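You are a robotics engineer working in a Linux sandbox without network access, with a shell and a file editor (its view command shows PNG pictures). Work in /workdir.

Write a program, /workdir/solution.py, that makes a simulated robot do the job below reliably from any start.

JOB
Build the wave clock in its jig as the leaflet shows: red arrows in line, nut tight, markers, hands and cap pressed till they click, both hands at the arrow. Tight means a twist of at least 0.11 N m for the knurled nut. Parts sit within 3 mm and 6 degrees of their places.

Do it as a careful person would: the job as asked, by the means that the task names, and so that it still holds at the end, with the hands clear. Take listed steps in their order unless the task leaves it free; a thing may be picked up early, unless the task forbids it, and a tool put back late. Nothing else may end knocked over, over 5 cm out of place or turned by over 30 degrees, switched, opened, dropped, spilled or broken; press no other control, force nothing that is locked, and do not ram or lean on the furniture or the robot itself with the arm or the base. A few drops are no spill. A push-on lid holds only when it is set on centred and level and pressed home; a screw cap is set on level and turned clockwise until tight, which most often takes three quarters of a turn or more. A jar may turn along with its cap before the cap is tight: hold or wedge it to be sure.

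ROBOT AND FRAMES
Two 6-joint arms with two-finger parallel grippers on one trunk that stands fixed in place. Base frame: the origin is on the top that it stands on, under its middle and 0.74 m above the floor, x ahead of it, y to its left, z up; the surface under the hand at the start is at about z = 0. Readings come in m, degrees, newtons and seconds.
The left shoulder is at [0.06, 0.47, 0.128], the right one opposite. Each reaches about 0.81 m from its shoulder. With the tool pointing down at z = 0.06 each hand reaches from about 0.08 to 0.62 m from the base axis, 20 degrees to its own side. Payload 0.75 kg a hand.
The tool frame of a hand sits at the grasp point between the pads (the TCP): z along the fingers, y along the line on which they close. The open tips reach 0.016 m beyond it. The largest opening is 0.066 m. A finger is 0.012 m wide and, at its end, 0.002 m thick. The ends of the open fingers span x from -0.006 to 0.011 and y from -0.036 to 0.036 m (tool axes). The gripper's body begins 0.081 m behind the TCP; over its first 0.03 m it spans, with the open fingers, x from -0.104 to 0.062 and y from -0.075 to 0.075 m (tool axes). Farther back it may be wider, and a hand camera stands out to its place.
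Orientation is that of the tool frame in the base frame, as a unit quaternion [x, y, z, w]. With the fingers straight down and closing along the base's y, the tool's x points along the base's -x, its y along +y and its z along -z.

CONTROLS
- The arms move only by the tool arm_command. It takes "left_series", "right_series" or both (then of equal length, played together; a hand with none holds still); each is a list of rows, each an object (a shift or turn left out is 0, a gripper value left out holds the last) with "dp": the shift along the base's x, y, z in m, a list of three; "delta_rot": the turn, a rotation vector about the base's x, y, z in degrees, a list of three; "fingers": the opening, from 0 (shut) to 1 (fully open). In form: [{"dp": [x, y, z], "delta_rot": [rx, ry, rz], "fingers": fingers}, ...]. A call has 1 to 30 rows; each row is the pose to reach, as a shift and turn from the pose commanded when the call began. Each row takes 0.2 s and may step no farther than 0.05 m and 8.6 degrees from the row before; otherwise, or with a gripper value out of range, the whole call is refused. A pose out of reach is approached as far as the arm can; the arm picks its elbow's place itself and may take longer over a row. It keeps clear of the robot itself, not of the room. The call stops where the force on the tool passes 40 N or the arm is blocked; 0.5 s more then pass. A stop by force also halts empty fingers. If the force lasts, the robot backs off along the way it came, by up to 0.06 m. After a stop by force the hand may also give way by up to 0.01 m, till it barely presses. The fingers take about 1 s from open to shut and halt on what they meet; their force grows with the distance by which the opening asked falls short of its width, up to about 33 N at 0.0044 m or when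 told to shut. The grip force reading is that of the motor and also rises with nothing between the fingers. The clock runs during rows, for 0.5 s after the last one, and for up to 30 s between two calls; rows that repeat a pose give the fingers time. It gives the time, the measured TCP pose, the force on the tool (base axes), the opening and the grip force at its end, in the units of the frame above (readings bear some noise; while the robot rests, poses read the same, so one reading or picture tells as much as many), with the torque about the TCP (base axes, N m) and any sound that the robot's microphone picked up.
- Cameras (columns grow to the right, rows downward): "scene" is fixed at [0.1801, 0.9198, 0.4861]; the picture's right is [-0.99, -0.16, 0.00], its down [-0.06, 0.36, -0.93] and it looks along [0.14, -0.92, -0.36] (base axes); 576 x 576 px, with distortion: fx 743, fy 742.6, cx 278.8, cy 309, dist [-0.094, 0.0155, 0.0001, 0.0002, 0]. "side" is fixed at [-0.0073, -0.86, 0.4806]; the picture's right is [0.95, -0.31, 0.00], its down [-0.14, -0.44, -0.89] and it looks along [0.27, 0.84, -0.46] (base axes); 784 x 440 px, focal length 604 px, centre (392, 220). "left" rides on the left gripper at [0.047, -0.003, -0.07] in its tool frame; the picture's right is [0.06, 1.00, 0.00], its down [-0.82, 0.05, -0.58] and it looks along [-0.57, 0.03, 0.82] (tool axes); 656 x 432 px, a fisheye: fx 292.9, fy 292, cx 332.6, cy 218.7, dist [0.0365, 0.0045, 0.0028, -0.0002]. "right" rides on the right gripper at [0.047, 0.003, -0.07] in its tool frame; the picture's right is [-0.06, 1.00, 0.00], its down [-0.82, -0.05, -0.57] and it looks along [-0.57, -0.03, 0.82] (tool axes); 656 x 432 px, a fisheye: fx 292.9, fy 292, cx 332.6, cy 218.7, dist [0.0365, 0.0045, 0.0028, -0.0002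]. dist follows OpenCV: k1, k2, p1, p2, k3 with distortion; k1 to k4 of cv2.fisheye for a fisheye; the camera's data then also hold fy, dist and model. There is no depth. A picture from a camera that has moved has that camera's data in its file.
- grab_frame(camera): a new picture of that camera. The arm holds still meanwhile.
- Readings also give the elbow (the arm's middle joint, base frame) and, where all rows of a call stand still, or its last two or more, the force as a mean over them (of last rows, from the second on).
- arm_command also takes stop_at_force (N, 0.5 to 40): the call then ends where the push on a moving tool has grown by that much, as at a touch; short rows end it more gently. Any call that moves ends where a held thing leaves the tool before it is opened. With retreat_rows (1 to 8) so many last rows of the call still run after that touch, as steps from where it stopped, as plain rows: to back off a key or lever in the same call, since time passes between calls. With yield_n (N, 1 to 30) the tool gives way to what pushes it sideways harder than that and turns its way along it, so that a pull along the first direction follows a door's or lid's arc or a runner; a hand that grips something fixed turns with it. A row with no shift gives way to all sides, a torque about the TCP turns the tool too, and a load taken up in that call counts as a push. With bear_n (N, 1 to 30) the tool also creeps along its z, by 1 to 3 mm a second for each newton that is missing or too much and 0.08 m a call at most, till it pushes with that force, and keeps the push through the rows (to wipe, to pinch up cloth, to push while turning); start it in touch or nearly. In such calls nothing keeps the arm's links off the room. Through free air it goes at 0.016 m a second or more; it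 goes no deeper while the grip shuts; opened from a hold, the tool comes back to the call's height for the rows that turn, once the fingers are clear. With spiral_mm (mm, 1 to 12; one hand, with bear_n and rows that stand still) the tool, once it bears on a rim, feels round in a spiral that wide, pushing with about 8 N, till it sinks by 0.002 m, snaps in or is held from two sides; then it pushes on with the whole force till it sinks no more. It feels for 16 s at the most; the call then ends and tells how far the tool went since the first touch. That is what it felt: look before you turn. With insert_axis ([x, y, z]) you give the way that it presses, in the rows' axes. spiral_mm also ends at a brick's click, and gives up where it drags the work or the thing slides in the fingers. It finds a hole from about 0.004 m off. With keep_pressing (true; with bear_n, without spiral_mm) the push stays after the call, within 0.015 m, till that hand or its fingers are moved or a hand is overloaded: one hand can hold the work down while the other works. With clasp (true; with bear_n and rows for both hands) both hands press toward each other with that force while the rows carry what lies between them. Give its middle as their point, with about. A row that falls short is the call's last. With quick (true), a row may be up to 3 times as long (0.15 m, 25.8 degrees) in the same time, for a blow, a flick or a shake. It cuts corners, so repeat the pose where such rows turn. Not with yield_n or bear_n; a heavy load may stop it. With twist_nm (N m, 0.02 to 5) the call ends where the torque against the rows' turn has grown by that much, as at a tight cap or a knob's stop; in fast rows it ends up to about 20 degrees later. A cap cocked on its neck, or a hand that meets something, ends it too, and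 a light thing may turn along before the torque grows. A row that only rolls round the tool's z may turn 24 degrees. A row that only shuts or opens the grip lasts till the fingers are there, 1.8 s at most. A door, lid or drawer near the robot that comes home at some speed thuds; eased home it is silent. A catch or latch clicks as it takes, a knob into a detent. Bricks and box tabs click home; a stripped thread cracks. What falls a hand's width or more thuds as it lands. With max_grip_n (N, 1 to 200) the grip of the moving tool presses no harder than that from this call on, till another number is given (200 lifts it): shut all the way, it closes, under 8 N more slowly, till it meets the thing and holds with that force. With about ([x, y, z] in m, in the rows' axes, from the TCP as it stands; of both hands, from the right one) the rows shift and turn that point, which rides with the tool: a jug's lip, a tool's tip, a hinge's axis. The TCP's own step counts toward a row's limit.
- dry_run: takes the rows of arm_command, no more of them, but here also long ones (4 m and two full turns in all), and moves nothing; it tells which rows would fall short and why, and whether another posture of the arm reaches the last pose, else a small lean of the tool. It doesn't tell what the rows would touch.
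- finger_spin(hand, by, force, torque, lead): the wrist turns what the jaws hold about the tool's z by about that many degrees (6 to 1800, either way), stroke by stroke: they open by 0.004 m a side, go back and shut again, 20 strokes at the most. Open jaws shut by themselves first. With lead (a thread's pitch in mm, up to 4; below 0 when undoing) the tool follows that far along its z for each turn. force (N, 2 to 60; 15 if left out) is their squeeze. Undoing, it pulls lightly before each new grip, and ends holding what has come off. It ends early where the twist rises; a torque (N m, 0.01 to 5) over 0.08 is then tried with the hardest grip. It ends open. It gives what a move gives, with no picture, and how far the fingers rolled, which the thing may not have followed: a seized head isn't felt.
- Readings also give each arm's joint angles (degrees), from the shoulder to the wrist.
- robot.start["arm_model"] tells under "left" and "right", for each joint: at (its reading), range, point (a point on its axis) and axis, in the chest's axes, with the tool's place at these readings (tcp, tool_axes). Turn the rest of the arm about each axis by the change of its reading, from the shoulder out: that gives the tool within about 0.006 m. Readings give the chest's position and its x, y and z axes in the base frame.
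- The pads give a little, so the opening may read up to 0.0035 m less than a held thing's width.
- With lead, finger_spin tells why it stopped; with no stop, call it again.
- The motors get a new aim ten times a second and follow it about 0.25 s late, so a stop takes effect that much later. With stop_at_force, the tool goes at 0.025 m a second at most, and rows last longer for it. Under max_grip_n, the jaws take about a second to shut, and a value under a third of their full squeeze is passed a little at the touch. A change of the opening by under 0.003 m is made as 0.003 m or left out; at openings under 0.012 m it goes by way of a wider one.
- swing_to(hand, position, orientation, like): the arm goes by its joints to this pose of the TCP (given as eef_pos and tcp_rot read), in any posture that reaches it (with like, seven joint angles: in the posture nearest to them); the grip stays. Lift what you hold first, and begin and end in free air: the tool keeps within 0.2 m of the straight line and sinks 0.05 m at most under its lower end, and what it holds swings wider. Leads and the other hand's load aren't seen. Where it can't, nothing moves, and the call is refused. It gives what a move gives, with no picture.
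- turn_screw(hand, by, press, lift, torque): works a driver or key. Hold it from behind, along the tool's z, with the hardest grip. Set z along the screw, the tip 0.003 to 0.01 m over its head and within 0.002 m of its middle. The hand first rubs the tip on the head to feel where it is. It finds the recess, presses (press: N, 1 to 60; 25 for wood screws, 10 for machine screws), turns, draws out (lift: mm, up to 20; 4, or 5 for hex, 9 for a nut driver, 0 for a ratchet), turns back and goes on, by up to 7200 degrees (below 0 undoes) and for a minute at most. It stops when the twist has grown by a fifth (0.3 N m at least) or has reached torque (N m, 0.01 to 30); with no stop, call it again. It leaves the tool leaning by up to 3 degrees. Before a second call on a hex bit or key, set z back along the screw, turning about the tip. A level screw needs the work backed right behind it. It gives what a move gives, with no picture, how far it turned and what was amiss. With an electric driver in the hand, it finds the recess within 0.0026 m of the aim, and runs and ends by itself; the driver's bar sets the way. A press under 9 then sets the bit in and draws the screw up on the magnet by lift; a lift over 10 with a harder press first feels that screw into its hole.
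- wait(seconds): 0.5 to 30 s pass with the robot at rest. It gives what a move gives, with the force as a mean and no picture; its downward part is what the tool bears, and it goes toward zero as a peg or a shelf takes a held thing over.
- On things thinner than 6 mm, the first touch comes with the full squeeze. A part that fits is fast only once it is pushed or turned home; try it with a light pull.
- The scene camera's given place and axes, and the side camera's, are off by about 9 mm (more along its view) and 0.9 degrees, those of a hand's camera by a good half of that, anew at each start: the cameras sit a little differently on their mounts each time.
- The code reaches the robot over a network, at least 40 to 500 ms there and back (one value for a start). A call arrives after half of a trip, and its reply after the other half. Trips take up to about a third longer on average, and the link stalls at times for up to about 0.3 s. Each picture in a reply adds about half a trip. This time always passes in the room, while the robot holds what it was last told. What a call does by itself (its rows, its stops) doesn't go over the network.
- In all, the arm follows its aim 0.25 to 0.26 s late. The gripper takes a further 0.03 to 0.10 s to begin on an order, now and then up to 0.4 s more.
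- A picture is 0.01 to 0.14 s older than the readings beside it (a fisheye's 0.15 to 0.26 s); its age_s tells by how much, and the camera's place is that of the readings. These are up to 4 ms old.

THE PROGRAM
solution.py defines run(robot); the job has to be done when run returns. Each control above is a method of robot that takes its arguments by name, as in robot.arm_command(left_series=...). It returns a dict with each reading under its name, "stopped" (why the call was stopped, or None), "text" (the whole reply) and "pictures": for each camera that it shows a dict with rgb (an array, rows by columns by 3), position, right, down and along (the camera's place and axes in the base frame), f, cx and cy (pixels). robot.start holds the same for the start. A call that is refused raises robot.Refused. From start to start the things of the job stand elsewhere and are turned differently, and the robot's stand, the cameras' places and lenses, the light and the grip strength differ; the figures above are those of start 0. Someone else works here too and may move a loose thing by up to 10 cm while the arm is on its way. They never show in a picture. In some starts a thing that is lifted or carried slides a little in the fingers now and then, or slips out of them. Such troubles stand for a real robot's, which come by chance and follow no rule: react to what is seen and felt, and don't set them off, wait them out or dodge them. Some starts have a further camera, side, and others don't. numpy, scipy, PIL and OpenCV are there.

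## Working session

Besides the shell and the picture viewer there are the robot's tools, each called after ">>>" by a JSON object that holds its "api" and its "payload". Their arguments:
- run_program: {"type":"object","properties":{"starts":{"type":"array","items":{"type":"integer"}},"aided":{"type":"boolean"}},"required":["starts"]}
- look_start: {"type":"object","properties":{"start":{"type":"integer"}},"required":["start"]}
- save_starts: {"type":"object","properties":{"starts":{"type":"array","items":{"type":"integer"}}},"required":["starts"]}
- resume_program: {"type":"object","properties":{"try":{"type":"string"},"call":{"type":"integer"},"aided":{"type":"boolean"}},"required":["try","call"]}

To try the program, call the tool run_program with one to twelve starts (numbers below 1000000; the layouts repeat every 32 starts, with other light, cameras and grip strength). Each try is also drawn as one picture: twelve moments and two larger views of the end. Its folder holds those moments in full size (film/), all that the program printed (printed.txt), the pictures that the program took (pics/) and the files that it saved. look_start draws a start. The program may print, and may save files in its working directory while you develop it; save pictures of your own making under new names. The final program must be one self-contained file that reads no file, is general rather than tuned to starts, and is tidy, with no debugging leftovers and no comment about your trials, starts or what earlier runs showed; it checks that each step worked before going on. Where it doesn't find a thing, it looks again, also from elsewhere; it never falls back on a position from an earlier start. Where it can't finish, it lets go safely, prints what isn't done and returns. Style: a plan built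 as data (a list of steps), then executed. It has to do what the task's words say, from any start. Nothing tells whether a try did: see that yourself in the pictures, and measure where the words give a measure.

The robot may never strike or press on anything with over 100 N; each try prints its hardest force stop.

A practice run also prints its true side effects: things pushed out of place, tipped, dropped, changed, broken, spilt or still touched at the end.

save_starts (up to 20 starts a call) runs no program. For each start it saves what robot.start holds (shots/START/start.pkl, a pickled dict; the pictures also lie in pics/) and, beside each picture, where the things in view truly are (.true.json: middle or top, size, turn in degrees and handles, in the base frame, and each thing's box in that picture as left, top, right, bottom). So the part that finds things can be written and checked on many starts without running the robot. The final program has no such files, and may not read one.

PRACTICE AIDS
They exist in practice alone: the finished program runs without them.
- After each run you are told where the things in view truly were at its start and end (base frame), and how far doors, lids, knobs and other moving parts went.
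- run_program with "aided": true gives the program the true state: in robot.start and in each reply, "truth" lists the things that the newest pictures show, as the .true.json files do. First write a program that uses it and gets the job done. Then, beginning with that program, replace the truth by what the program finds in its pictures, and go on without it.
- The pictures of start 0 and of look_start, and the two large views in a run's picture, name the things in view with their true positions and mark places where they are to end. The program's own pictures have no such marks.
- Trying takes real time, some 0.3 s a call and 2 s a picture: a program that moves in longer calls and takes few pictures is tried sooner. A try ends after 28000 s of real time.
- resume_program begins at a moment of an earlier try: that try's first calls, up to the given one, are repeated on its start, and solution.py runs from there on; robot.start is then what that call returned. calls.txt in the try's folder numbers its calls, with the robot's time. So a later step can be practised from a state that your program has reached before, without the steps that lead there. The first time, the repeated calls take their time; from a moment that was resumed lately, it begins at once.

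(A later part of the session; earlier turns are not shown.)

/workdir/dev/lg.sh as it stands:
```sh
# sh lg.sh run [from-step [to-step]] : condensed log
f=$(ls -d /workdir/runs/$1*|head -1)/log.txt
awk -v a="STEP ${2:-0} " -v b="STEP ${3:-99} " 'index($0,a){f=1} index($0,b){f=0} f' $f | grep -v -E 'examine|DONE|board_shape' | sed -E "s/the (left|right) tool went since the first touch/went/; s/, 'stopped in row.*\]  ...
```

```bash
cd /workdir/dev; for s in 52 49 41; do echo == $s; W=140 sh lg.sh 037_start$s 25 27 | grep -v -E 'fit take|refit|take w|before.*before' | awk '!(/before/ && prev ~ /spiral/) {print} {prev=$0}' ; done
```

```text
== 52
#754 STEP 25 hour hand clicked on
#759 plan_move hour hand [479.6 -277.4 16.1] yaw-92.3 tilt0.1 dial NONE
#759 plan_move hour hand [479.6 -277.4 16.1] yaw-92.3 tilt0.1 right gripyaw [1.0 -0.0 0.0] lean 0/0 depth 2.5 to table [115.0 -75.0 0.3] yaw
#769 fit measure_load hour hand d [-0.5 -0.0 0.6] [ 0. -1.4 -1. ] sup 1.00/149 -> [-0.5 -0.0 0.6]
#771 let_go [115.4 -74.2 1.0] yaw-90.0 tilt0.1 miss [0.4 0.8 0.7]
#778 plan_move hour hand [115.3 -74.5 0.2] yaw-90.7 tilt0.2 left gripyaw [-1.0 0.0 0.09] lean 5/5 depth 2.5 to dial [351.7 51.3 63.7] yaw1.7
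#794 fit measure_load hour hand d [0.0 -0.1 0.6] [-0. -0.8 -1.1] sup 0.93/75 -> [0.0 -0.1 0.6]
#803 before [-0.3 -0.3 13.8] [ 0. 0.2 -0.1] F [-2.5 2.1 -0.2] w 0.0127
#804 NOTE left None ['went: [0.0001 0.0 0.0]'] at [355.1 50.7 91.0] w 0.0127
#804 spiral [0.5 -1.3 9.0] [-0.7 -0.6 0.2] F [-3.6 6.1 14.6] w 0.0127
#805 NOTE left None ['went: [-0.0002 -0.0003 0.0]'] at [355.0 50.4 90.9] w 0.0127
#805 spiral [0.4 -1.6 9.0] [-0.8 -0.7 -0.9] F [-1.7 2.8 17.1] w 0.0127
#806 NOTE left None ['went: [-0.0002 -0.0002 -0.0001]'] at [354.7 50.1 90.8] w 0.0127
#806 spiral [0.1 -1.8 8.9] [-0.8 -0.9 -0.4] F [-1. 4.9 15.5] w 0.0127
#807 push12 [0.5 -1.7 5.5] [-0.5 -0.3 0.5] F [-4.6 8.8 28. ] w 0.0129
#808 push3 [0.7 -1.7 5.6] [-0.1 -0.1 0.6] F [-4.7 8.6 16.3] w 0.0127
#809 fit measure_load hour hand d [-0.1 -0.1 3.3] [ 0. -0.4 -1.2] sup 0.78/60 -> [-0.1 -0.1 3.3]
#809 PRINT Setback: the hour hand does not find its way in.
#809 RECOVER
#812 fit measure_load hour hand d [0.0 -0.0 -0.1] [-0. -0.9 0.1] sup 0.87/69 -> [0.0 -0.0 -0.1]
#821 before [-0.2 1.4 12.8] [0.3 0.1 0. ] F [-2.4 3. -0.4] w 0.0127
#822 NOTE left None ['went: [0.0 0.0 0.0]'] at [355.4 50.6 87.5] w 0.0127
#822 spiral [0.8 -0.7 8.8] [-1. -0.7 -0.6] F [-6.2 9.4 11.2] w 0.0127
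#823 NOTE left None ['went: [-0.0002 -0.0001 0.0]'] at [355.2 50.5 87.5] w 0.0127
#823 spiral [0.6 -0.8 8.8] [-1. -0.8 -0.5] F [-5.1 7.6 12.3] w 0.0127
#824 NOTE left None ['went: [0.0 -0.0002 -0.0001]'] at [355.2 50.3 87.3] w 0.0127
#824 spiral [0.6 -1.0 8.6] [-0.4 -0.5 -0.9] F [-5.9 9.1 11. ] w 0.0127
#825 push12 [1.3 -1.2 3.9] [-0.2 -0.3 0.8] F [-8.7 13.7 25.5] w 0.0127
#826 push3 [1.3 -1.2 4.1] [-0. -0.1 0.8] F [-6.2 11.3 14.8] w 0.0127
#827 fit measure_load hour hand d [-0.2 0.1 4.4] [ 0. -0.7 -2.1] sup 0.82/61 -> [-0.2 0.1 4.4]
#827 PRINT Setback: the hour hand does not find its way in.
#827 RECOVER
#836 let_go [114.1 -71.3 7.6] yaw-94.5 tilt2.5 miss [-240.7 -126.2 -56.0]
#844 plan_move hour hand [115.0 -71.6 0.1] yaw-95.3 tilt0.3 left gripyaw [-1.0 0.0 0.09] lean 5/5 depth 2.5 to dial [350.9 50.9 63.7] yaw1.4
#857 fit measure_load hour hand d [0.1 -0.0 0.6] [-0. -0.7 0.4] sup 0.86/88 -> [0.1 -0.0 0.6]
#866 before [0.1 0.1 12.5] [ 0.2 0.1 -0.2] F [-1.2 2.8 -0.3] w 0.0127
#867 NOTE left None ['went: [0.0 0.0 0.0]'] at [355.2 50.4 90.0] w 0.0127
#867 spiral [0.6 -0.8 8.9] [-0.6 -0.7 -0.9] F [-4.2 6.1 13.3] w 0.0127
#868 NOTE left None ['went: [-0.0004 -0.0002 -0.0001]'] at [354.7 50.2 89.9] w 0.0127
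#868 spiral [0.2 -1.1 8.8] [-0.6 -0.7 0. ] F [-6.2 10.8 12.5] w 0.0127
#869 NOTE left None ['went: [-0.0001 -0.0001 -0.0001]'] at [354.7 50.2 89.9] w 0.0127
#869 spiral [0.1 -1.1 8.9] [-0.5 -0.7 -0.7] F [-2.6 3.8 10.7] w 0.0127
#870 push12 [0.2 -1.3 8.1] [-0.5 -0.5 0.4] F [-4.5 7.3 27. ] w 0.0127
#871 push3 [0.4 -1.3 8.1] [0.1 0.1 0.5] F [-3.4 6.9 12.7] w 0.0127
#872 fit measure_load hour hand d [0.2 0.0 0.6] [-0. -0.3 -1.1] sup 0.75/65 -> [0.2 0.0 0.6]
#872 PRINT Setback: the hour hand does not find its way in.
#872 RECOVER
#875 fit measure_load hour hand d [-0.1 0.0 -0.0] [-0. -0.3 -0.2] sup 0.81/69 -> [-0.1 0.0 -0.0]
#880 before [0.2 -0.6 17.2] [-0.2 -0. 0.1] F [-2.5 4.4 0. ] w 0.0127
#881 NOTE left None ['went: [0.0 0.0001 0.0]'] at [356.0 50.6 89.3] w 0.0127
#881 spiral [0.7 -0.6 8.8] [-0.7 -0.4 0.4] F [-9.1 13.6 10.1] w 0.0127
#882 NOTE left None ['went: [0.0 0.0 0.0]'] at [356.0 50.5 89.2] w 0.0127
#882 spiral [0.7 -0.6 8.8] [-0.9 -0.5 -0. ] F [-5.6 8.1 9.1] w 0.0127
#883 NOTE left None ['went: [0.0003 0.0029 -0.0003]'] at [356.5 53.9 89.0] w 0.0127
#883 spiral [1.2 2.7 8.6] [-1.5 0.3 -3.4] F [-10.7 5.5 10.5] w 0.0127
#884 push12 [2.4 2.4 3.2] [-0.5 -0.2 0.4] F [-12.8 8.8 23.8] w 0.0127
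#885 push3 [2.6 2.4 3.2] [0. 0.2 0.5] F [-10.8 6.8 13.9] w 0.0127
#886 fit measure_load hour hand d [-0.1 0.1 2.5] [ 0. -0.9 -4.4] sup 0.81/58 -> [-0.1 0.1 2.5]
#886 PRINT Setback: the hour hand does not find its way in.
#886 RECOVER
#892 let_go [114.7 -70.2 3.2] yaw-100.1 tilt2.2 miss [-241.3 -124.7 -60.4]
#900 plan_move hour hand [115.8 -69.3 0.2] yaw-105.4 tilt0.2 left gripyaw [-1.0 0.0 0.09] lean 5/5 depth 2.5 to dial [352.0 51.1 63.7] yaw1.
#911 fit measure_load hour hand d [-0.1 0.0 -0.1] [ 0. -0.9 -0.5] sup 0.91/80 -> [-0.1 0.0 -0.1]
#923 before [-0.9 0.2 15.0] [-0.2 -0. -0.2] F [-1. 1.1 0.4] w 0.0127
#924 NOTE left it sank and bears again or is held from two sides ['went: [-0.0017 0.002 -0.0084]' 'heard: snap' at [353.6 52.7 81.6] w 0.012
#924 spiral [-1.5 0.3 0.5] [-1.5 -1. 0.4] F [ 2.7 -1.8 4.1] w 0.0127
#924 let_go [350.8 52.2 64.1] yaw1.8 tilt1.8 miss [-1.5 0.3 0.5]
#932 see hour hand d [-0.6 -0.4 0.2] [351.4 52.0 63.9] yaw1.6 tilt1.0 sup 0.86/189 dial [351.3 51.5 55.0] yaw2.5 tilt0.0 jig yaw 0.3
#932 STEP 26 minute hand clicked on
#936 plan_move minute hand [484.4 -152.7 16.3] yaw-92.5 tilt0.8 dial NONE
#936 plan_move minute hand [484.4 -152.7 16.3] yaw-92.5 tilt0.8 right gripyaw [1.0 -0.0 0.0] lean 1/0 depth 2.5 to table [115.0 -75.0 0.3] y
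#946 fit measure_load minute hand d [-0.5 -0.1 0.3] [-0. 1. -0.3] sup 0.94/99 -> [-0.5 -0.1 0.3]
#948 let_go [115.8 -73.8 0.9] yaw-90.1 tilt0.2 miss [0.8 1.1 0.6]
#955 plan_move minute hand [116.1 -74.7 0.2] yaw-90.1 tilt0.1 left gripyaw [-1.0 0.0 0.09] lean 5/5 depth 2.5 to dial [351.3 51.5 72.2] yaw1
#968 fit measure_load minute hand d [-0.1 0.1 1.0] [-0. -0.1 0.1] sup 0.81/105 -> [-0.1 0.1 1.0]
#972 before [0.5 0.5 11.7] [ 0. -0.1 0.1] F [ 0.6 -1. 0.9] w 0.0127
#973 NOTE left it sank and bears again or is held from two sides ['went: [-0.0012 0.001 -0.0084]' 'heard: snap' at [350.5 52.3 89.1] w 0.012
#973 spiral [-0.7 0.3 1.1] [-0.9 -0.7 -1.1] F [ 1.3 -2. 4.7] w 0.0127
#973 let_go [350.2 52.2 73.3] yaw0.3 tilt1.1 miss [-0.7 0.3 1.1]
#981 see minute hand d [0.5 -0.2 0.3] [351.1 52.0 72.5] yaw0.1 tilt0.8 sup 0.63/181 dial [351.3 51.3 55.0] yaw2.5 tilt0.0 jig yaw 0.3
== 49
#863 STEP 25 hour hand clicked on
#868 plan_move hour hand [444.0 -263.8 16.3] yaw-92.1 tilt0.4 right gripyaw [0.95 0.26 0.17] lean 10/10 depth 1.5 to dial [346.5 46.7 63.7] 
#876 fit measure_load hour hand d [0.2 0.1 0.2] [-0. -0.9 -0.2] sup 0.94/148 -> [0.2 0.1 0.2]
#885 before [-1.4 -0.1 12.8] [ 0.1 0.1 -0.2] F [-1.6 -3.1 -4.1] w 0.0124
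#886 NOTE right it sank and bears again or is held from two sides ['went: [-0.0002 -0.0019 -0.0088]' 'heard: snap' at [339.7 45.0 80.4] w 0.
#886 spiral [-0.8 -0.6 -0.4] [ 2. -1.2 0.9] F [0.3 1.6 1.5] w 0.012
#886 let_go [346.2 47.3 63.5] yaw0.8 tilt2.3 miss [-0.8 -0.6 -0.4]
#893 see hour hand d [-0.5 0.2 -0.0] [346.2 47.4 63.7] yaw-4.6 tilt1.2 sup 0.88/200 dial [346.2 46.5 55.0] yaw2.0 tilt0.0 jig yaw -0.0
#893 PRINT Setback: the hour hand does not point at the arrow.
#893 RECOVER
#897 see hour hand d [-0.3 0.7 0.2] [346.0 47.2 63.9] yaw-4.6 tilt1.2 sup 0.89/200 dial [346.0 46.4 55.0] yaw2.0 tilt0.0 jig yaw -0.0
#897 PRINT Setback: the hour hand does not point at the arrow.
#897 RECOVER
#901 see hour hand d [0.1 0.8 0.0] [346.1 47.1 63.7] yaw-4.3 tilt0.8 sup 0.86/192 dial [346.1 46.4 55.0] yaw2.0 tilt0.0 jig yaw -0.0
#901 PRINT Setback: the hour hand does not point at the arrow.
#901 RECOVER
#905 see hour hand d [-0.0 0.9 -0.1] [346.1 47.3 63.6] yaw-4.5 tilt1.1 sup 0.87/193 dial [346.0 46.5 55.0] yaw2.0 tilt0.0 jig yaw -0.0
#905 PRINT Setback: the hour hand does not point at the arrow.
#905 RECOVER
#909 see hour hand d [-0.0 0.5 0.1] [346.0 47.0 63.8] yaw-4.4 tilt1.1 sup 0.89/200 dial [346.0 46.3 55.0] yaw2.0 tilt0.0 jig yaw -0.0
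#909 PRINT Setback: the hour hand does not point at the arrow.
#909 RECOVER
#913 see hour hand d [0.2 0.9 -0.1] [346.2 47.2 63.6] yaw-4.4 tilt1.1 sup 0.88/197 dial [346.2 46.5 55.0] yaw2.0 tilt0.0 jig yaw -0.0
#913 PRINT Setback: the hour hand does not point at the arrow.
== 41
#770 STEP 25 hour hand clicked on
#774 plan_move hour hand [381.1 -242.3 16.1] yaw-93.2 tilt0.2 right gripyaw [0.98 -0.0 0.17] lean 10/10 depth 2.5 to dial [256.4 49.0 63.7] 
#784 fit measure_load hour hand d [0.0 0.0 0.4] [ 0. -0.3 0.5] sup 0.93/139 -> [0.0 0.0 0.4]
#788 before [-0.2 -0.2 12.5] [-0.2 0. -0.3] F [ -3.1 -11.5 -2.2] w 0.013
#789 NOTE right it sank and bears again or is held from two sides ['went: [-0.0001 -0.0011 -0.0074]' at [250.5 50.2 80.4] w 0.013
#789 spiral [0.4 1.1 0.9] [ 0.7 -0.6 0.1] F [0.1 3.7 3.7] w 0.013
#790 NOTE right None ['heard: snap'] at [250.4 49.8 79.6] w 0.013
#790 push12 [0.3 0.7 0.1] [-0. -0.1 0.1] F [-1.8 -7.7 10.4] w 0.013
#791 push3 [0.3 0.7 0.0] [-0.1 -0.1 0.1] F [-1.1 -2.7 1.3] w 0.013
#791 let_go [256.1 50.0 63.7] yaw1.9 tilt0.1 miss [0.3 0.7 0.0]
#798 see hour hand d [0.5 0.5 0.4] [256.3 49.7 64.1] yaw2.0 tilt1.1 sup 0.88/202 dial [256.0 49.8 55.0] yaw4.0 tilt0.0 jig yaw -0.1
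#798 STEP 26 minute hand clicked on
#802 plan_move minute hand [387.9 -117.3 16.0] yaw-93.1 tilt0.0 right gripyaw [0.98 -0.0 0.17] lean 10/10 depth 2.5 to dial [256.0 49.8 72.2
#812 fit measure_load minute hand d [-0.2 -0.1 1.3] [-0. 0.4 0.6] sup 0.67/76 -> [-0.2 -0.1 1.3]
#821 before [0.0 -0.3 12.1] [ 0.1 0.1 -0.1] F [-1.1 -2.8 -0.6] w 0.013
#822 NOTE right None ['went: [0.0001 0.0 -0.0001]'] at [251.6 51.5 95.5] w 0.013
#822 spiral [0.8 1.5 8.9] [ 1.2 -0.4 -0.8] F [ -3.9 -11.5 8.1] w 0.013
#823 NOTE right None ['went: [0.0001 -0.0001 -0.0001]'] at [251.8 51.4 95.5] w 0.013
#823 spiral [1.0 1.4 8.8] [ 1.2 -0.4 -0.5] F [0.7 1.4 9.2] w 0.013
#824 push12 [1.1 1.7 7.0] [ 0.6 -0.4 0.2] F [ 0.4 -0.9 25.3] w 0.013
#825 push3 [1.1 1.8 6.8] [-0.1 -0.2 0.6] F [-2. -8.2 7.9] w 0.013
#826 fit measure_load minute hand d [-0.1 -0.0 2.8] [-0. -0.1 -0.3] sup 0.61/68 -> [-0.1 -0.0 2.8]
#826 PRINT Setback: the minute hand does not find its way in.
#826 RECOVER
#829 fit measure_load minute hand d [-0.1 0.2 0.2] [0. 0.3 0.1] sup 0.56/63 -> [-0.1 0.2 0.2]
#835 before [-0.0 -0.2 10.9] [-0.2 0. -0. ] F [-1.7 -4. -0.7] w 0.013
#836 NOTE right it sank and bears again or is held from two sides ['went: [0.0003 -0.0014 -0.0064]' at [251.3 48.8 86.8] w 0.013
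#836 spiral [0.6 -0.7 3.1] [ 1.4 -0.8 -0.2] F [1.2 5.7 4.4] w 0.013
#837 push12 [0.7 -0.6 2.9] [ 0.5 -0.4 -0. ] F [-0.5 -5.1 13. ] w 0.013
#838 push20 [0.6 -0.7 2.8] [ 0.4 -0.3 -0.1] F [ 0. -1. 22.9] w 0.013
#839 push26 [0.6 -0.7 2.8] [ 0.6 -0.2 0. ] F [-1.7 -5.9 27.6] w 0.013
#840 NOTE right None ['heard: snap'] at [251.0 49.0 78.7] w 0.0132
#840 push31 [0.3 -0.5 -4.9] [0.1 0.2 0.3] F [ 3.6 8.7 27.5] w 0.0132
#841 push3 [0.2 -0.3 -5.1] [0.1 0.1 0.2] F [-0.4 -3.5 1.3] w 0.0132
#841 let_go [255.8 49.3 67.1] yaw2.2 tilt0.1 miss [0.2 -0.3 -5.1]
#848 see minute hand d [0.7 0.2 0.3] [256.3 49.8 72.5] yaw1.5 tilt1.1 sup 0.62/187 dial [255.9 49.5 55.0] yaw4.0 tilt0.0 jig yaw -0.1
```

```bash
cd /workdir; cat src/f_parts.py; grep -n "def push_in" -A32 tmp/src_ctx8/k_job.py
```

```text
# ---------------------------------------------------------------- the parts' shapes

def prism(corners, low, high):
    return np.array([[x, y, z] for z in (low, high) for x, y in corners], float) * MM


def drum(diameter, low, high):
    return prism(heading(np.arange(0, 360, 12.0))[:, :2] * diameter / 2, low, high)


@dataclass(eq=False)
class Kind:
    """A sort of part. Its frame has the origin in the middle of the face it rests on when fitted, and z up its axis.

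    Its shape is a list of convex solids, of which those from the number in_front on show against the earlier ones.
    """
    name: str
    tone: str
    width: float
    height: float
    solids: list
    peg: float = 0.0
    in_front: int = 0

    def middle(self, pose):
        return pose([0, 0, self.height / 2])

    def resting(self, place, R):
        """The pose, with these axes, in which it rests on a surface with its middle over the place."""
        offset = R @ [0, 0, self.height / 2]
        return Pose([*(place - offset)[:2], place[2] - (np.vstack(self.solids) @ R[2]).min()], R)


def round_part(name, tone, width, height, *more, peg=0.0, bevel=0.0):
    body = np.vstack([drum(width, bevel, height - bevel), drum(width - 2 * bevel, 0, height)]) if bevel else drum(width, 0, height)
    return Kind(name, tone, width * MM, height * MM, [body, *more], peg * MM)


def blade(length, widest, half_width):
    return prism([(0, -2.8), (widest, -half_width), (length, 0), (widest, half_width), (0, 2.8)], 0.5, 1.5)


BODY = np.vstack([corner + 2.5 * heading(90 * k - np.arange(0, 91, 30.0))[:, :2] for k, corner in enumerate(rectangle(51, 51))])
SHAFT = Kind('shaft', 'gold', 0.008, 0.0545, [drum(8, 16, 32), drum(5, 32, 41.5), drum(3, 41.5, 49.5), drum(1.6, 49.5, 54.5)])
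MOVEMENT = Kind('clock movement', 'black', 0.056, 0.016, [np.vstack([prism(BODY, 2, 14), prism(0.96 * BODY, 0.3, 15.7)]), prism([(28, -10), (50, -10), (50, 10), (28, 10)], 1, 2), *SHAFT.solids], in_front=2)
RUBBER = round_part('rubber washer', 'black', 24, 3)
BRASS = round_part('brass washer', 'gold', 20, 2)
NUT = round_part('knurled nut', 'steel', 19.5, 6)
LARGE = round_part('large marker', 'gold', 17.5, 10, np.vstack([drum(7.4, -5, 0), drum(5.4, -6, 0)]), peg=6, bevel=0.5)
SMALL = round_part('small marker', 'black', 13.2, 10, np.vstack([drum(5.8, -5, 0), drum(4, -6, 0)]), peg=6, bevel=0.6)
HOUR = round_part('hour hand', 'black', 13.9, 8, blade(56.5, 36.5, 6.7))
MINUTE = round_part('minute hand', 'black', 13.9, 8, blade(85, 55, 4.6))
CAP = round_part('red cap', 'red', 12, 8)
KIT = {MOVEMENT: 1, MINUTE: 1, HOUR: 1, RUBBER: 1, BRASS: 1, NUT: 1, CAP: 1, LARGE: 4, SMALL: 8}
HANDS = (HOUR, MINUTE)
POINTED = (MOVEMENT, *HANDS)
PUSH_FITS = (LARGE, SMALL, HOUR, MINUTE, CAP)


def silhouette(kind, pose, camera, spacing=2.0):
    """Points (in the part's frame) along the outline of its convex solids, their pixels, outward normals and solids."""
    hulls, found = [], []
    for number, solid in enumerate(kind.solids):
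        pixels = camera.project(pose(solid))
        order = cv2.convexHull(pixels.astype(np.float32), returnPoints=False)[:, 0]
        ring = np.r_[order, order[0]]
        sides = np.diff(pixels[ring], axis=0)
        normals = unit(sides[:, ::-1] * [1, -1])
        normals *= np.sign((normals * (pixels[order] - pixels.mean(0))).sum())
        hulls.append((normals, (normals * pixels[order]).sum(1)))
        way = np.r_[0, np.cumsum(norm(sides))]
        at = (np.arange(int(np.clip(way[-1] / spacing, 8, 160))) + 0.5)
        at *= way[-1] / len(at)
        points = np.column_stack([np.interp(at, way, solid[ring, k]) for k in range(3)])
        found.append((points, normals[np.searchsorted(way, at) - 1], np.full(len(at), number)))
    points, normals, owner = map(np.concatenate, zip(*found))
    pixels, keep = camera.project(pose(points)), np.ones(len(points), bool)
    for number, (outward, limit) in enumerate(hulls):
        keep &= (owner == number) | ((owner >= kind.in_front) & (number < kind.in_front)) | (((pixels + 1.5 * normals) @ outward.T - limit).max(1) > 0.5)
    return points[keep], pixels[keep], normals[keep], owner[keep]


@dataclass
class Fit:
    """A part's pose as pictures show it, with the share and the number of its visible outline's points that agree."""
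    pose: Pose
    support: float
    count: int


def part_edges(kind, pose, picture, camera, reach):
    points, pixels, normals, owner = silhouette(kind, pose, camera)
    shown = sample(picture.layer('clear'), pixels + 2 * normals) > 0.99
    points, pixels, normals, owner = points[shown], pixels[shown], normals[shown], owner[shown]
    dark = (kind.tone == 'black') & ((kind is not MOVEMENT) | (owner == 0))
    offset, good = np.zeros(len(points)), np.zeros(len(points), bool)
    if dark.any():
        offset[dark], rise = strongest_rise(picture.layer('shade' if reach > 2.5 else 'light'), pixels[dark], normals[dark], reach)
        good[dark] = rise > (0.012 if reach > 2.5 else 0.003)
    if not dark.all():
        offset[~dark], rise = strongest_rise(picture.layer('tint'), pixels[~dark], normals[~dark], reach)
        good[~dark] = rise > 0.008
    return Edges(points[good], (pixels + normals * offset[:, None])[good], normals[good], len(points), max(0.5, reach / 3))


def fit_pose(edges_of, start, sigma, views, reach):
    """Fits a thing's edges to (picture, camera) views. sigma: how far (mm, degrees) it may be from the start pose."""
    x, sigma = np.zeros(6), np.asarray(sigma, float)
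    for narrowing in (1, 0.7, 0.45, 0.25, 0, 0):
        pose = start.turned(x[3:]).shifted(x[:3] * MM)
        found = [(camera, edges_of(pose, picture, camera, np.clip(narrowing * reach * camera.focal[0] / norm(camera.p - pose.p), 1.8, 25))) for picture, camera in views]
        for _ in range(3):
            pose, A, b, agree = start.turned(x[3:]).shifted(x[:3] * MM), np.diag(sigma ** -2.0), -x / sigma ** 2, 0
            for camera, edges in found:
                world = pose(edges.points)
                slope = camera.slope(world, edges.normals)
                J = np.c_[slope * MM, np.radians(np.cross(world - pose.p, slope))]
                miss = ((camera.project(world) - edges.pixels) * edges.normals).sum(1)
                weight = 0.3 / (edges.scatter ** 2 + miss ** 2)
                A, b, agree = A + J.T @ (J * weight[:, None]), b - J.T @ (weight * miss), agree + (np.abs(miss) < 0.9).sum()
            x = x + np.linalg.solve(A, b)
    sought = sum(edges.sought for _, edges in found)
    return Fit(start.turned(x[3:]).shifted(x[:3] * MM), agree / max(sought, 1), int(agree))


def fit_part(kind, start, sigma, views, reach=0.004):
    return fit_pose(partial(part_edges, kind), start, sigma, views, reach)


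def best_fit(kind, starts, sigma, views, reach=0.004):
    return max((fit_part(kind, start, sigma, views, reach) for start in starts), key=lambda fit: fit.count * fit.support)


def fit_shape(shape, start, sigma, views, reach=0.004):
    return fit_pose(partial(shape_edges, shape), start, sigma, views, reach)
272:    def push_in(self, arm, entry, clear):
273-        """Lowers the load from a clear height above its goal to its seat's rim, entry above the goal, feels for the way in and presses it home."""
274-        load, tool, clicks = arm.load, self.aim(arm), sum(self.clicks)
275-        kind, at = load.part.kind, load.held.p
276-
277-        def clicked():
278-            return sum(self.clicks) > clicks
279-
280-        def height():
281-            return arm.pose.p[2] - self.aim(arm).p[2]
282-
283-        arm.settle(tool.shifted(Z * clear), 0.0004, 0.0012, 8)
284-        arm.go(tool.shifted(Z * (entry - 0.002)), step=0.0015 if kind.peg else 0.003, free=False)
285-        if height() < entry + 0.003:
286-            arm.push(tool.shifted(Z * (entry - 0.003)), (2, 4, 4, 4), at)
287-        for number in range(3):
288-            if clicked() or (height() < entry - 0.0015 and (kind.peg or number)) or (number and kind.peg):
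289-                break
290-            arm.send([arm.command] * 5, bear_n=10, spiral_mm=3 if kind.peg else 2, insert_axis=[0, 0, -1])
291-        if not clicked():
292-            self.bear(arm, Pose([*arm.pose.p[:2], tool.p[2]], tool.R), at, PRESSES if height() < entry else PRESSES[:1], tool.p[2] - 0.0015)
293-            arm.push(Pose(arm.pose.p, tool.R), (8, 5, 3, 3), at)
294-        self.check_grip(arm)
295-        if not clicked():
296-            self.measure_load(arm, arm.look())
297-            if height() > entry - 0.001:
298-                raise Setback(f'the {kind.name} does not find its way in')
299-        self.let_go(arm)
300-        self.record(load.part, self.places['dial'] @ load.goal)
301-
302-    def press_home(self):
303-        """Presses on the push-fit parts with the fingertips, the latest first, until there has been a click for each."""
304-        parts = [part for part in self.parts if part.fitted and part.kind in PUSH_FITS]
```

```bash
cd /workdir/dev; for s in 55 56 37; do echo == $s; W=130 sh lg.sh 037_start$s 25 28 | grep -v -E 'fit take|refit|take w|plan_move|STEP' | awk '!(/before/ && prev ~ /spiral/) {print} {prev=$0}' ; done; cat pp.py
```

```text
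== 55
#808 fit measure_load hour hand d [0.1 -0.1 0.5] [-0. -0.9 -1. ] sup 0.95/148 -> [0.1 -0.1 0.5]
#821 before [-0.4 -0.8 14.2] [-0.1 0. -0.2] F [-3.3 -5.8 -3. ] w 0.0122
#822 NOTE right it sank and bears again or is held from two sides ['went: [-0.0016 -0.0015 -0.0086]' 'heard: snap' at [343.3 44.7 
#822 spiral [-1.3 -0.9 -0.0] [ 1.3 -1.6 0.7] F [1.6 2.1 1.9] w 0.0122
#822 let_go [349.5 46.8 63.9] yaw-0.5 tilt2.1 miss [-1.3 -0.9 -0.0]
#829 see hour hand d [-0.7 -0.9 0.4] [349.7 46.3 64.1] yaw-2.3 tilt1.2 sup 0.89/200 dial [350.0 46.4 55.0] yaw-1.4 tilt0.0 jig yaw
#843 fit measure_load minute hand d [-0.5 -0.1 1.1] [0. 0.8 4.8] sup 0.97/106 -> [-0.5 -0.1 1.1]
#847 let_go [115.0 -75.0 -0.1] yaw-105.1 tilt0.3 miss [-0.0 -0.1 -0.3]
#863 fit measure_load minute hand d [-0.0 0.0 1.1] [-0. 0.4 0.4] sup 0.82/121 -> [-0.0 0.0 1.1]
#866 before [0.2 -0.4 12.9] [-0.1 0. -0.1] F [ 0.1 -0.5 0.4] w 0.0128
#867 NOTE left None ['went: [0.0 0.0002 0.0]'] at [352.7 46.4 98.2] w 0.0128
#867 spiral [0.0 -0.6 9.4] [-0.6 -0.4 0.3] F [-10.1 13.9 11.5] w 0.0128
#868 NOTE left it sank and bears again or is held from two sides ['went: [-0.0012 0.0017 -0.0083]' 'heard: snap' at [351.5 48.6 90
#868 spiral [-1.1 1.7 1.3] [-0.9 -1. -0.7] F [-0.3 -2.5 1.6] w 0.0128
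#868 let_go [348.7 48.4 73.4] yaw-1.8 tilt1.3 miss [-1.1 1.7 1.3]
#876 see minute hand d [-0.3 0.7 0.6] [349.2 47.7 72.8] yaw-2.1 tilt0.9 sup 0.65/186 dial [349.7 47.7 55.0] yaw-1.4 tilt0.0 jig ya
#888 fit measure_load red cap d [-0.1 -0.0 0.2] [ 0. -0.2 0. ] sup 0.96/26 -> [-0.1 -0.0 0.2]
#893 before [0.6 0.0 4.8] [ 0.2 -0.1 -0. ] F [0.3 0.3 1.7] w 0.0109
#894 NOTE right None ['went: [-0.0021 -0.002 -0.0048]' 'heard: snap'] at [348.9 47.0 98.4] w 0.0109
#894 spiral [-0.9 -0.6 -0.1] [ 2.3 -1.3 0.3] F [-1.4 -4. 13.1] w 0.0109
#894 let_go [349.4 47.9 80.0] yaw59.4 tilt2.7 miss [-0.9 -0.6 -0.1]
#901 see red cap d [-0.6 -0.3 0.4] [349.3 47.4 80.5] yaw-0.9 tilt0.1 sup 0.96/91 dial [349.7 47.2 55.0] yaw-1.4 tilt0.0 jig yaw -0
== 56
#741 fit measure_load hour hand d [-0.3 -0.0 0.5] [-0.1 -1.6 -0.4] sup 0.97/138 -> [-0.3 -0.0 0.5]
#750 before [-0.0 0.5 14.2] [ 0. -0.1 0. ] F [0.2 0.7 0.6] w 0.0129
#751 NOTE right it sank and bears again or is held from two sides ['went: [-0.0001 -0.0004 -0.0007]' 'heard: snap' at [248.4 46.7 
#751 spiral [-0.5 0.9 0.2] [ 0.7 -0.2 0.1] F [-1.2 -0.8 0. ] w 0.0129
#751 let_go [251.6 46.9 63.9] yaw-0.2 tilt0.7 miss [-0.5 0.9 0.2]
#758 see hour hand d [-0.2 0.9 0.4] [252.0 46.7 64.1] yaw-0.3 tilt1.1 sup 0.85/194 dial [252.2 46.2 55.0] yaw-0.3 tilt0.0 jig yaw 
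#770 fit measure_load minute hand d [-0.5 -0.1 0.7] [-0. 1. -0.5] sup 0.75/76 -> [-0.5 -0.1 0.7]
#779 before [-0.4 0.2 10.1] [-0. 0.1 0.2] F [1.3 2.6 1.1] w 0.0129
#780 NOTE right it sank and bears again or is held from two sides ['went: [-0.0006 -0.0013 -0.0083]' 'heard: snap' at [248.2 46.0 
#780 spiral [-0.7 -0.2 0.1] [ 2. -0.5 0.6] F [0.4 1.8 0. ] w 0.0129
#780 let_go [251.4 46.7 72.3] yaw0.5 tilt2.1 miss [-0.7 -0.2 0.1]
#781 NOTE right None ['heard: pop'] at [249.1 45.5 88.7] w 0.0167
#790 push12 at [250.9 50.3 82.5] F [-3.4 -4.8 9. ]
#791 NOTE right None ['heard: snap'] at [250.9 50.3 97.8] w 0.008
#791 push20 at [251.0 50.3 81.9] F [ 0.2 2.2 18.6]
#792 push0 at [250.5 50.6 82.0] F [1.9 3.9 1.5]
#793 press height 0.5
#797 see minute hand d [-0.2 0.3 0.6] [251.8 46.6 72.8] yaw-0.1 tilt1.2 sup 0.61/186 dial [252.1 45.8 55.0] yaw-0.2 tilt0.0 jig ya
#810 fit measure_load red cap d [0.2 -0.1 -0.3] [ 0. -0. -0.] sup 1.00/26 -> [0.2 -0.1 -0.3]
#824 before [-0.6 0.7 1.8] [ 0. -0.1 0.2] F [3.1 8.9 4.1] w 0.0106
#825 NOTE right None ['went: [0.0001 -0.0001 -0.0001]'] at [252.6 48.7 99.2] w 0.0106
#825 spiral [-0.0 0.6 1.6] [ 1.8 -0.7 -0.3] F [ 3.4 7.8 15.4] w 0.0106
#826 push12 [-0.3 0.2 -0.9] [ 0.1 -0.2 0.8] F [-2.2 -3.9 21.9] w 0.0106
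#827 push20 [-0.2 0.1 -1.0] [-0.1 -0.2 0.8] F [-4.4 -8.8 27.2] w 0.0106
#828 push26 [-0.1 -0.0 -1.1] [-0.2 -0.1 0.8] F [-2.8 -5.8 36. ] w 0.0106
#829 NOTE right the force on the tool passed its limit at 42 N (the readings are from after the stop) ['stopped in row 6 (right ha
#829 push31 [-0.6 0.2 -0.7] [-0.3 -0.1 0.8] F [-2.9 -6.4 -2.1] w 0.0106
#830 push3 [-0.3 0.5 -0.7] [ 0.1 -0.2 0.1] F [0.7 1.1 5.1] w 0.0106
#831 fit measure_load red cap d [0.0 -0.0 2.9] [0. 0. 0.] sup 1.00/26 -> [0.0 -0.0 2.9]
#831 let_go [251.8 46.3 82.2] yaw75.0 tilt0.3 miss [-0.3 0.5 2.1]
#839 push12 at [254.3 51.7 93.9] F [ 0.4 1.2 14.5]
#840 push20 at [255.3 51.5 93.2] F [-0.8 -0.5 19.7]
#841 NOTE right None ['heard: snap'] at [254.5 51.3 108.3] w 0.0
#841 push26 at [254.7 51.4 92.3] F [ 3.7 8.7 31.3]
#842 push0 at [254.1 50.8 93.3] F [-3.5 -8.4 -2.6]
#843 press height 3.1
#847 see red cap d [-0.3 0.6 0.4] [251.7 46.4 80.5] yaw-0.1 tilt0.1 sup 0.94/85 dial [252.1 45.8 55.0] yaw-0.2 tilt0.0 jig yaw -0.
== 37
#923 fit measure_load hour hand d [-0.4 -0.1 0.8] [-0.1 -1.1 0.1] sup 0.93/124 -> [-0.4 -0.1 0.8]
#925 let_go [114.8 -75.1 0.9] yaw-89.8 tilt0.1 miss [-0.3 -0.1 0.6]
#945 fit measure_load hour hand d [0.1 0.0 0.1] [0. 0.1 5.6] sup 0.94/93 -> [0.1 0.0 0.1]
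#947 before [0.1 0.5 14.4] [-0. 0.1 0.2] F [0.3 0.6 0.3] w 0.0129
#948 NOTE left it sank and bears again or is held from two sides ['went: [-0.0011 0.0012 -0.0088]' 'heard: snap' at [357.0 53.0 81
#948 spiral [-0.5 0.7 0.0] [-0.8 -0.6 0.2] F [-2.8 4.1 -2.2] w 0.0129
#948 let_go [355.0 52.9 63.7] yaw1.6 tilt1.0 miss [-0.5 0.7 0.0]
#956 see hour hand d [-0.0 0.3 -0.4] [355.4 52.7 63.3] yaw3.2 tilt0.9 sup 0.89/191 dial [355.4 52.2 55.0] yaw2.4 tilt0.0 jig yaw 0
#969 fit measure_load minute hand d [-0.6 -0.0 0.8] [-0. 0.9 -0.5] sup 0.86/81 -> [-0.6 -0.0 0.8]
#971 let_go [115.2 -75.5 0.5] yaw-90.2 tilt0.1 miss [0.2 -0.4 0.2]
#991 fit measure_load minute hand d [-0.2 0.1 0.6] [-0. 0.2 1.1] sup 0.85/113 -> [-0.2 0.1 0.6]
#995 before [-0.3 -0.8 13.4] [ 0. -0.3 -0.1] F [ 3.9 -5.1 6. ] w 0.0129
#996 NOTE left it sank and bears again or is held from two sides ['went: [-0.0006 0.0013 -0.0128]' 'heard: snap' at [357.8 53.1 89
#996 spiral [-1.0 0.2 0.5] [-0.9 -0.7 0.1] F [-2.6 5.4 -3.3] w 0.0129
#996 let_go [354.5 52.8 72.7] yaw1.5 tilt1.1 miss [-1.0 0.2 0.5]
#1004 see minute hand d [-0.3 -0.1 0.2] [355.0 52.7 72.4] yaw1.2 tilt1.1 sup 0.64/188 dial [355.2 52.3 55.0] yaw2.5 tilt0.0 jig ya
#1016 fit measure_load red cap d [0.0 0.0 0.4] [-0. 0. -0.] sup 1.00/29 -> [0.0 0.0 0.4]
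#1030 before [0.1 1.0 5.7] [ 0.2 -0.1 0.2] F [-6.2 -9.8 -2.3] w 0.0111
#1031 NOTE right None ['went: [-0.0013 -0.0019 -0.0047]'] at [355.8 53.2 98.0] w 0.0108
#1031 spiral [0.2 0.8 0.2] [ 2. -1.2 0.6] F [ 4.3 7.3 13.7] w 0.0108
#1032 push12 [-0.2 -0.0 -0.3] [ 0.1 0.3 -1. ] F [-1.6 -2.7 23.5] w 0.0108
#1033 push20 [-0.2 -0.2 -0.3] [ 0.1 0.3 -1. ] F [ 2.5 3.4 33.9] w 0.0108
#1034 push26 [-0.2 -0.5 -0.3] [ 0. 0.3 -1. ] F [-3. -4.6 37. ] w 0.0108
#1035 NOTE right the force on the tool passed its limit at 42 N (the readings are from after the stop) ['stopped in row 6 (right h
#1035 push31 [-0.4 0.3 -0.4] [ 0.1 0.3 -1. ] F [1. 0.7 3.2] w 0.0108
#1036 push3 [-0.6 0.1 -0.4] [-0.1 0.1 -0. ] F [3.5 7.7 8.6] w 0.0108
#1037 fit measure_load red cap d [0.2 -0.1 2.4] [ 0. 0.3 -0. ] sup 1.00/28 -> [0.2 -0.1 2.4]
#1037 let_go [355.0 52.5 82.1] yaw61.4 tilt0.5 miss [-0.4 0.3 2.0]
#1047 push12 at [358.4 56.5 94.7] F [ 4.2 5.6 11.2]
#1048 NOTE right None ['heard: snap'] at [355.9 51.7 108.7] w 0.0
#1048 push20 at [357.5 54.6 93.1] F [ 5.1 8.1 20.3]
#1049 push0 at [357.6 55.0 93.4] F [ 0.7 -0.7 1.2]
#1050 press height 2.9
#1054 see red cap d [0.5 0.1 0.4] [356.0 52.5 80.5] yaw1.5 tilt0.0 sup 0.98/87 dial [356.1 52.3 55.0] yaw2.1 tilt0.0 jig yaw 0.5
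# whole pictures by call: python pp.py run call call ... [-s scale]
from sf import *
a=sys.argv[1:]; s=1
if '-s' in a: s=float(a[-1]); a=a[:-2]
d=sorted(glob.glob(f'/workdir/runs/{a[0]}*'))[0]
sheet([cv2.resize(pic(d,int(c),'').rgb,None,fx=s,fy=s,interpolation=cv2.INTER_AREA) for c in a[1:]],cols=2 if s>0.7 else 3,labels=a[1:])
```

```bash
cd /workdir/dev; W=220 sh lg.sh 037_start47 8 9 | grep -v "fit sight_dial\|fit refit" | head -40; grep -n "def headroom" -B3 -A22 ../src/h_bench.py; grep -n "def tall_solids" -A14 ../src/*.py; grep -n "def solids" -A16 ../src/h_bench.py; cat p4.py
```

```text
#185 STEP 8 dial on the posts arrows in line
#189 plan_dial_move turn 50.0 dial [310.7 404.6 46.0] yaw-42.4 tilt0.0 q [-29. 35. 107. 37. 110. -64.] [ 40. 18. 158. 146. 81. -87.]
#191 fit pinch_dial dial_shape d [0.3 -0.3 0.4] [-0.2 0. 0.1] sup 0.59/108 -> [311.0 404.3 46.4] yaw-42.3 tilt0.2
#198 NOTE left None ["left hand out of reach approached as far as the arm can: row 4 (row 4: the arm would meet the robot's body; short by 0.004 m and 0.0 degrees)"] at [263.9 482.8 73.5] w 0.0053
#198 PRINT Setback: the left arm was stopped: out of reach.
#198 RECOVER
#225 NOTE left None ["left hand out of reach approached as far as the arm can: row 4 (row 4: the arm would meet the robot's body; short by 0.006 m and 0.0 degrees)"] at [255.1 208.8 82.4] w 0.0658
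#225 PRINT Setback: the left arm was stopped: out of reach.
#225 RECOVER
#227 NOTE left None ["left hand out of reach approached as far as the arm can: row 1 (row 1: the arm would meet the robot's body; short by 0.005 m and 0.0 degrees)"] at [254.7 209.3 82.3] w 0.0658
#253 PRINT Setback: the dial was not found.
#253 RECOVER
#278 PRINT Setback: the dial was not found.
#278 RECOVER
#303 PRINT Setback: the dial was not found.
#303 RECOVER
#328 PRINT Setback: the dial was not found.
74-            solids += [Solid(self.places['tray'] @ level(foot), length, breadth, BAR_TOP) for foot, length, breadth in BARS]
75-        return solids
76-
77:    def headroom(self, arm, pose):
78-        """How far an arm with its tool at this pose stays from the tall things and from itself; negative if it cannot get there."""
79-        q = arm.joints(pose)
80-        if not in_range(q):
81-            return -1.0
82-        hand, tall = pose(hand_points(0.04)[::3]), self.tall_solids()
83-        centres, radii = limb_balls(self.cal, arm.side, q)
84-        upper_arm = np.vstack([SHOULDER[arm.side] + np.outer([0, 0.5], centres[0] - SHOULDER[arm.side]), centres[:3]])
85-        return min(gap(tall, hand), gap(tall + [TABLE], centres[3:], radii[3:]), norm(hand[:, None] - upper_arm).min() - 0.045)
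86-
87-    def route(self, arm, goal):
88-        """Waypoints up, across as low as is safe, and down to the goal; None if there are none."""
89-        start, shoulder, solids = arm.pose, SHOULDER[arm.side], self.solids()
90-        least = min(0.015, self.headroom(arm, goal) - 0.003, max(self.headroom(arm, start), 0) - 0.003)
91-        skin = np.vstack([hand_points(arm.width)[::2], hand_points(FULL_OPENING)[::2] if arm.load is None else arm.load.points()])
92-        for detour, height in itertools.product((None, 0.34, 0.26), CRUISING_HEIGHTS):
93-            across = [pose.shifted(Z * max(0, height - pose.p[2])) for pose in (start, goal)]
94-            first, last = map(arm.joints, across)
95-            if first is None or last is None:
96-                continue
97-            if detour:
98-                middle = self.cal.tool(arm.side, (first + last) / 2)
99-                outward = heading(np.clip(bearing(middle.p - shoulder) * SENSE[arm.side], -70, 65) * SENSE[arm.side])
../src/h_bench.py:52:    def tall_solids(self):
../src/h_bench.py-53-        foot, length = (self.places['leaflet'], LEAFLET_LENGTH + 0.04) if 'leaflet' in self.places else (level([0.48, 0.04, 0]), 0.66)
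../src/h_bench.py-54-        return TRUNK + PEDESTALS + [Solid(foot @ Pose(X * 0.005, turn(Y * 30)), 0.02, length, 0.31)]
../src/h_bench.py-55-
../src/h_bench.py-56-    def surfaces(self, without=()):
../src/h_bench.py-57-        """The flat-topped things on which a part can lie."""
../src/h_bench.py-58-        solids = [Solid(self.places[name], *size) for name, size in BOARDS.items() if name in self.places]
../src/h_bench.py-59-        if 'jig' in self.places:
../src/h_bench.py-60-            jig = self.places['jig']
../src/h_bench.py-61-            solids += [Solid(jig, 2 * JIG_RADIUS, None, JIG_FLOOR), Solid(jig @ level([0.12, 0, 0]), 0.06, 2 * TAB_HALF, JIG_FLOOR),
../src/h_bench.py-62-                       Solid(jig @ level([0.008, 0, 0]), 0.096, 0.08, POCKET_FLOOR)]
../src/h_bench.py-63-        if 'dial' in self.places and 'dial' not in without:
../src/h_bench.py-64-            solids.append(pillar(self.places['dial'].p * [1, 1, 0], 2 * DIAL_RADIUS, self.places['dial'].p[2]))
../src/h_bench.py-65-        return solids + [self.stand] * bool(self.stand)
../src/h_bench.py-66-
30:    def solids(self):
31-        """Its body, then what stands out from it."""
32-        if self.kind is MOVEMENT:
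33-            return [Solid(self.pose, 0.056, 0.056, 0.016), Solid(self.pose, 0.008, None, 0.032), Solid(self.pose, 0.005, None, 0.0415),
34-                    Solid(self.pose, 0.003, None, 0.0545), Solid(self.pose @ level([0.039, 0, 0]), 0.022, 0.018, 0.002)]
35-        solids = [Solid(self.pose, self.kind.width, None, self.kind.height)]
36-        if self.kind in HANDS:
37-            length, breadth = self.kind.solids[1].max(0)[:2]
38-            solids += [Solid(self.pose @ level([length / 2 + 0.008, 0, 0]), length - 0.016, 2 * breadth, 0.0015), Solid(self.pose @ level([0.008, 0, 0]), 0.016, 0.008, 0.0015)]
39-        return solids
40-
41-
42-class Bench:
43-    """What is known of the workplace, and how the arms get about in it."""
44-
45-    def __init__(self, robot):
46-        self.cal, self.clicks = Calibration(), []
--
67:    def solids(self, without=()):
68-        """All the low things that a hand could run into, the table included."""
69-        solids = [TABLE, TRUNK_FOOT] + self.surfaces(without) + [solid for part in self.parts if part not in without for solid in part.solids()]
70-        if 'jig' in self.places:
71-            jig = self.places['jig']
72-            solids += [Solid(jig, 2 * POCKET_OUTER, 2 * POCKET_OUTER, POCKET_TOP)] + [pillar(jig(post), 0.012, POST_TOP) for post in POSTS]
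73-        if 'tray' in self.places:
74-            solids += [Solid(self.places['tray'] @ level(foot), length, breadth, BAR_TOP) for foot, length, breadth in BARS]
75-        return solids
76-
77-    def headroom(self, arm, pose):
78-        """How far an arm with its tool at this pose stays from the tall things and from itself; negative if it cannot get there."""
79-        q = arm.joints(pose)
80-        if not in_range(q):
81-            return -1.0
82-        hand, tall = pose(hand_points(0.04)[::3]), self.tall_solids()
83-        centres, radii = limb_balls(self.cal, arm.side, q)
from p2 import *
import time
for st in map(int,sys.argv[1:]):
    b=bench(st); out=[]; t=time.time(); d0=round(b.places['dial'].yaw)
    for i in range(6):
        try: tool,held,a=b.plan_dial_move()
        except Setback as e: out.append('NONE'); break
        low=[s for s in b.solids(['dial'])[1:] if s is not b.stand]
        if not a:
            end=b.dial_over_seat(held,.011)
            out.append('carry dir %.0f->%.0f room %.1f/%.1f'%(bearing(tool.R[:,2]),bearing(end.R[:,2]),1e3*b.room_along([tool,drawn_back(tool)],low),1e3*b.room_along([end,drawn_back(end)],low))); break
        e=tool.turned(Z*a,b.places['dial'].p)
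        out.append('turn %d at dir %.0f room %.1f/%.1f'%(a,bearing(tool.R[:,2]),1e3*b.room_along([tool,drawn_back(tool)],low),1e3*b.room_along([e,drawn_back(e)],low))); b.places['dial']=b.places['dial'].turned(Z*a)
    print(st,b.places['dial'].p[:2].round(2),d0,' | '.join(out),'%.0fs'%(time.time()-t),flush=True)
```

```bash
cd /workdir; grep -l "robot's body\|meet the robot\|the robot itself" runs/*/log.txt | head -20; grep -h "would meet" runs/*/log.txt | cut -c1-250 | head -20; sed -n '/^def forward/,/^def inverse/p' src/a_geometry.py; grep -n "SHOULDER" src/a_geometry.py | head -3
```

```text
runs/036_start15/log.txt
runs/037_start47/log.txt
#223   NOTE left None ["left hand out of reach, approached as far as the arm can: row 10 (row 10: the arm would meet the robot's body; short by 0.003 m and 0.0 degrees)"] at [293.1, 231.8, 74.0] w 0.0659
#225   NOTE left None ["left hand out of reach, approached as far as the arm can: row 1 (row 1: the arm would meet the robot's body; short by 0.006 m and 0.0 degrees)"] at [292.8, 232.0, 73.8] w 0.0659
#227   NOTE left None ["left hand out of reach, approached as far as the arm can: row 1 (row 1: the arm would meet the robot's body; short by 0.005 m and 0.0 degrees)"] at [292.6, 232.1, 73.7] w 0.0659
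#229   NOTE left None ["left hand out of reach, approached as far as the arm can: row 1 (row 1: the arm would meet the robot's body; short by 0.007 m and 0.0 degrees)"] at [292.4, 232.2, 73.5] w 0.0659
#231   NOTE left None ["left hand out of reach, approached as far as the arm can: row 1 (row 1: the arm would meet the robot's body; short by 0.005 m and 0.0 degrees)", 'the left forearm leant on something, up to 7 N'] at [292.3, 232.2, 73.4] w 0.065
#198   NOTE left None ["left hand out of reach, approached as far as the arm can: row 4 (row 4: the arm would meet the robot's body; short by 0.004 m and 0.0 degrees)"] at [263.9, 482.8, 73.5] w 0.0053
#225   NOTE left None ["left hand out of reach, approached as far as the arm can: row 4 (row 4: the arm would meet the robot's body; short by 0.006 m and 0.0 degrees)"] at [255.1, 208.8, 82.4] w 0.0658
#227   NOTE left None ["left hand out of reach, approached as far as the arm can: row 1 (row 1: the arm would meet the robot's body; short by 0.005 m and 0.0 degrees)"] at [254.7, 209.3, 82.3] w 0.0658
def forward(side, q, base=None):
    """The tool's pose at joint angles q, with a point on each joint's axis and that axis."""
    base = base or Pose(SHOULDER[side])
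    p, R, points, axes = base.p, base.R, [], []
    for axis, angle, link in zip((Z * SENSE[side], Y, Y, Z * SENSE[side], Y, Z * SENSE[side]), q, LINKS):
        points.append(p)
        axes.append(R @ axis)
        R = R @ turn(axis * angle)
        p = p + R @ link
    return Pose(p, R), np.array(points), np.array(axes)


def inverse(side, tool, base=None, wrist_down=True):
108:SHOULDER = {'left': np.array([0.06, 0.47, 0.128]), 'right': np.array([0.06, -0.47, 0.128])}
114:    base = base or Pose(SHOULDER[side])
126:    tool = (base or Pose(SHOULDER[side])).inverse() @ tool
```

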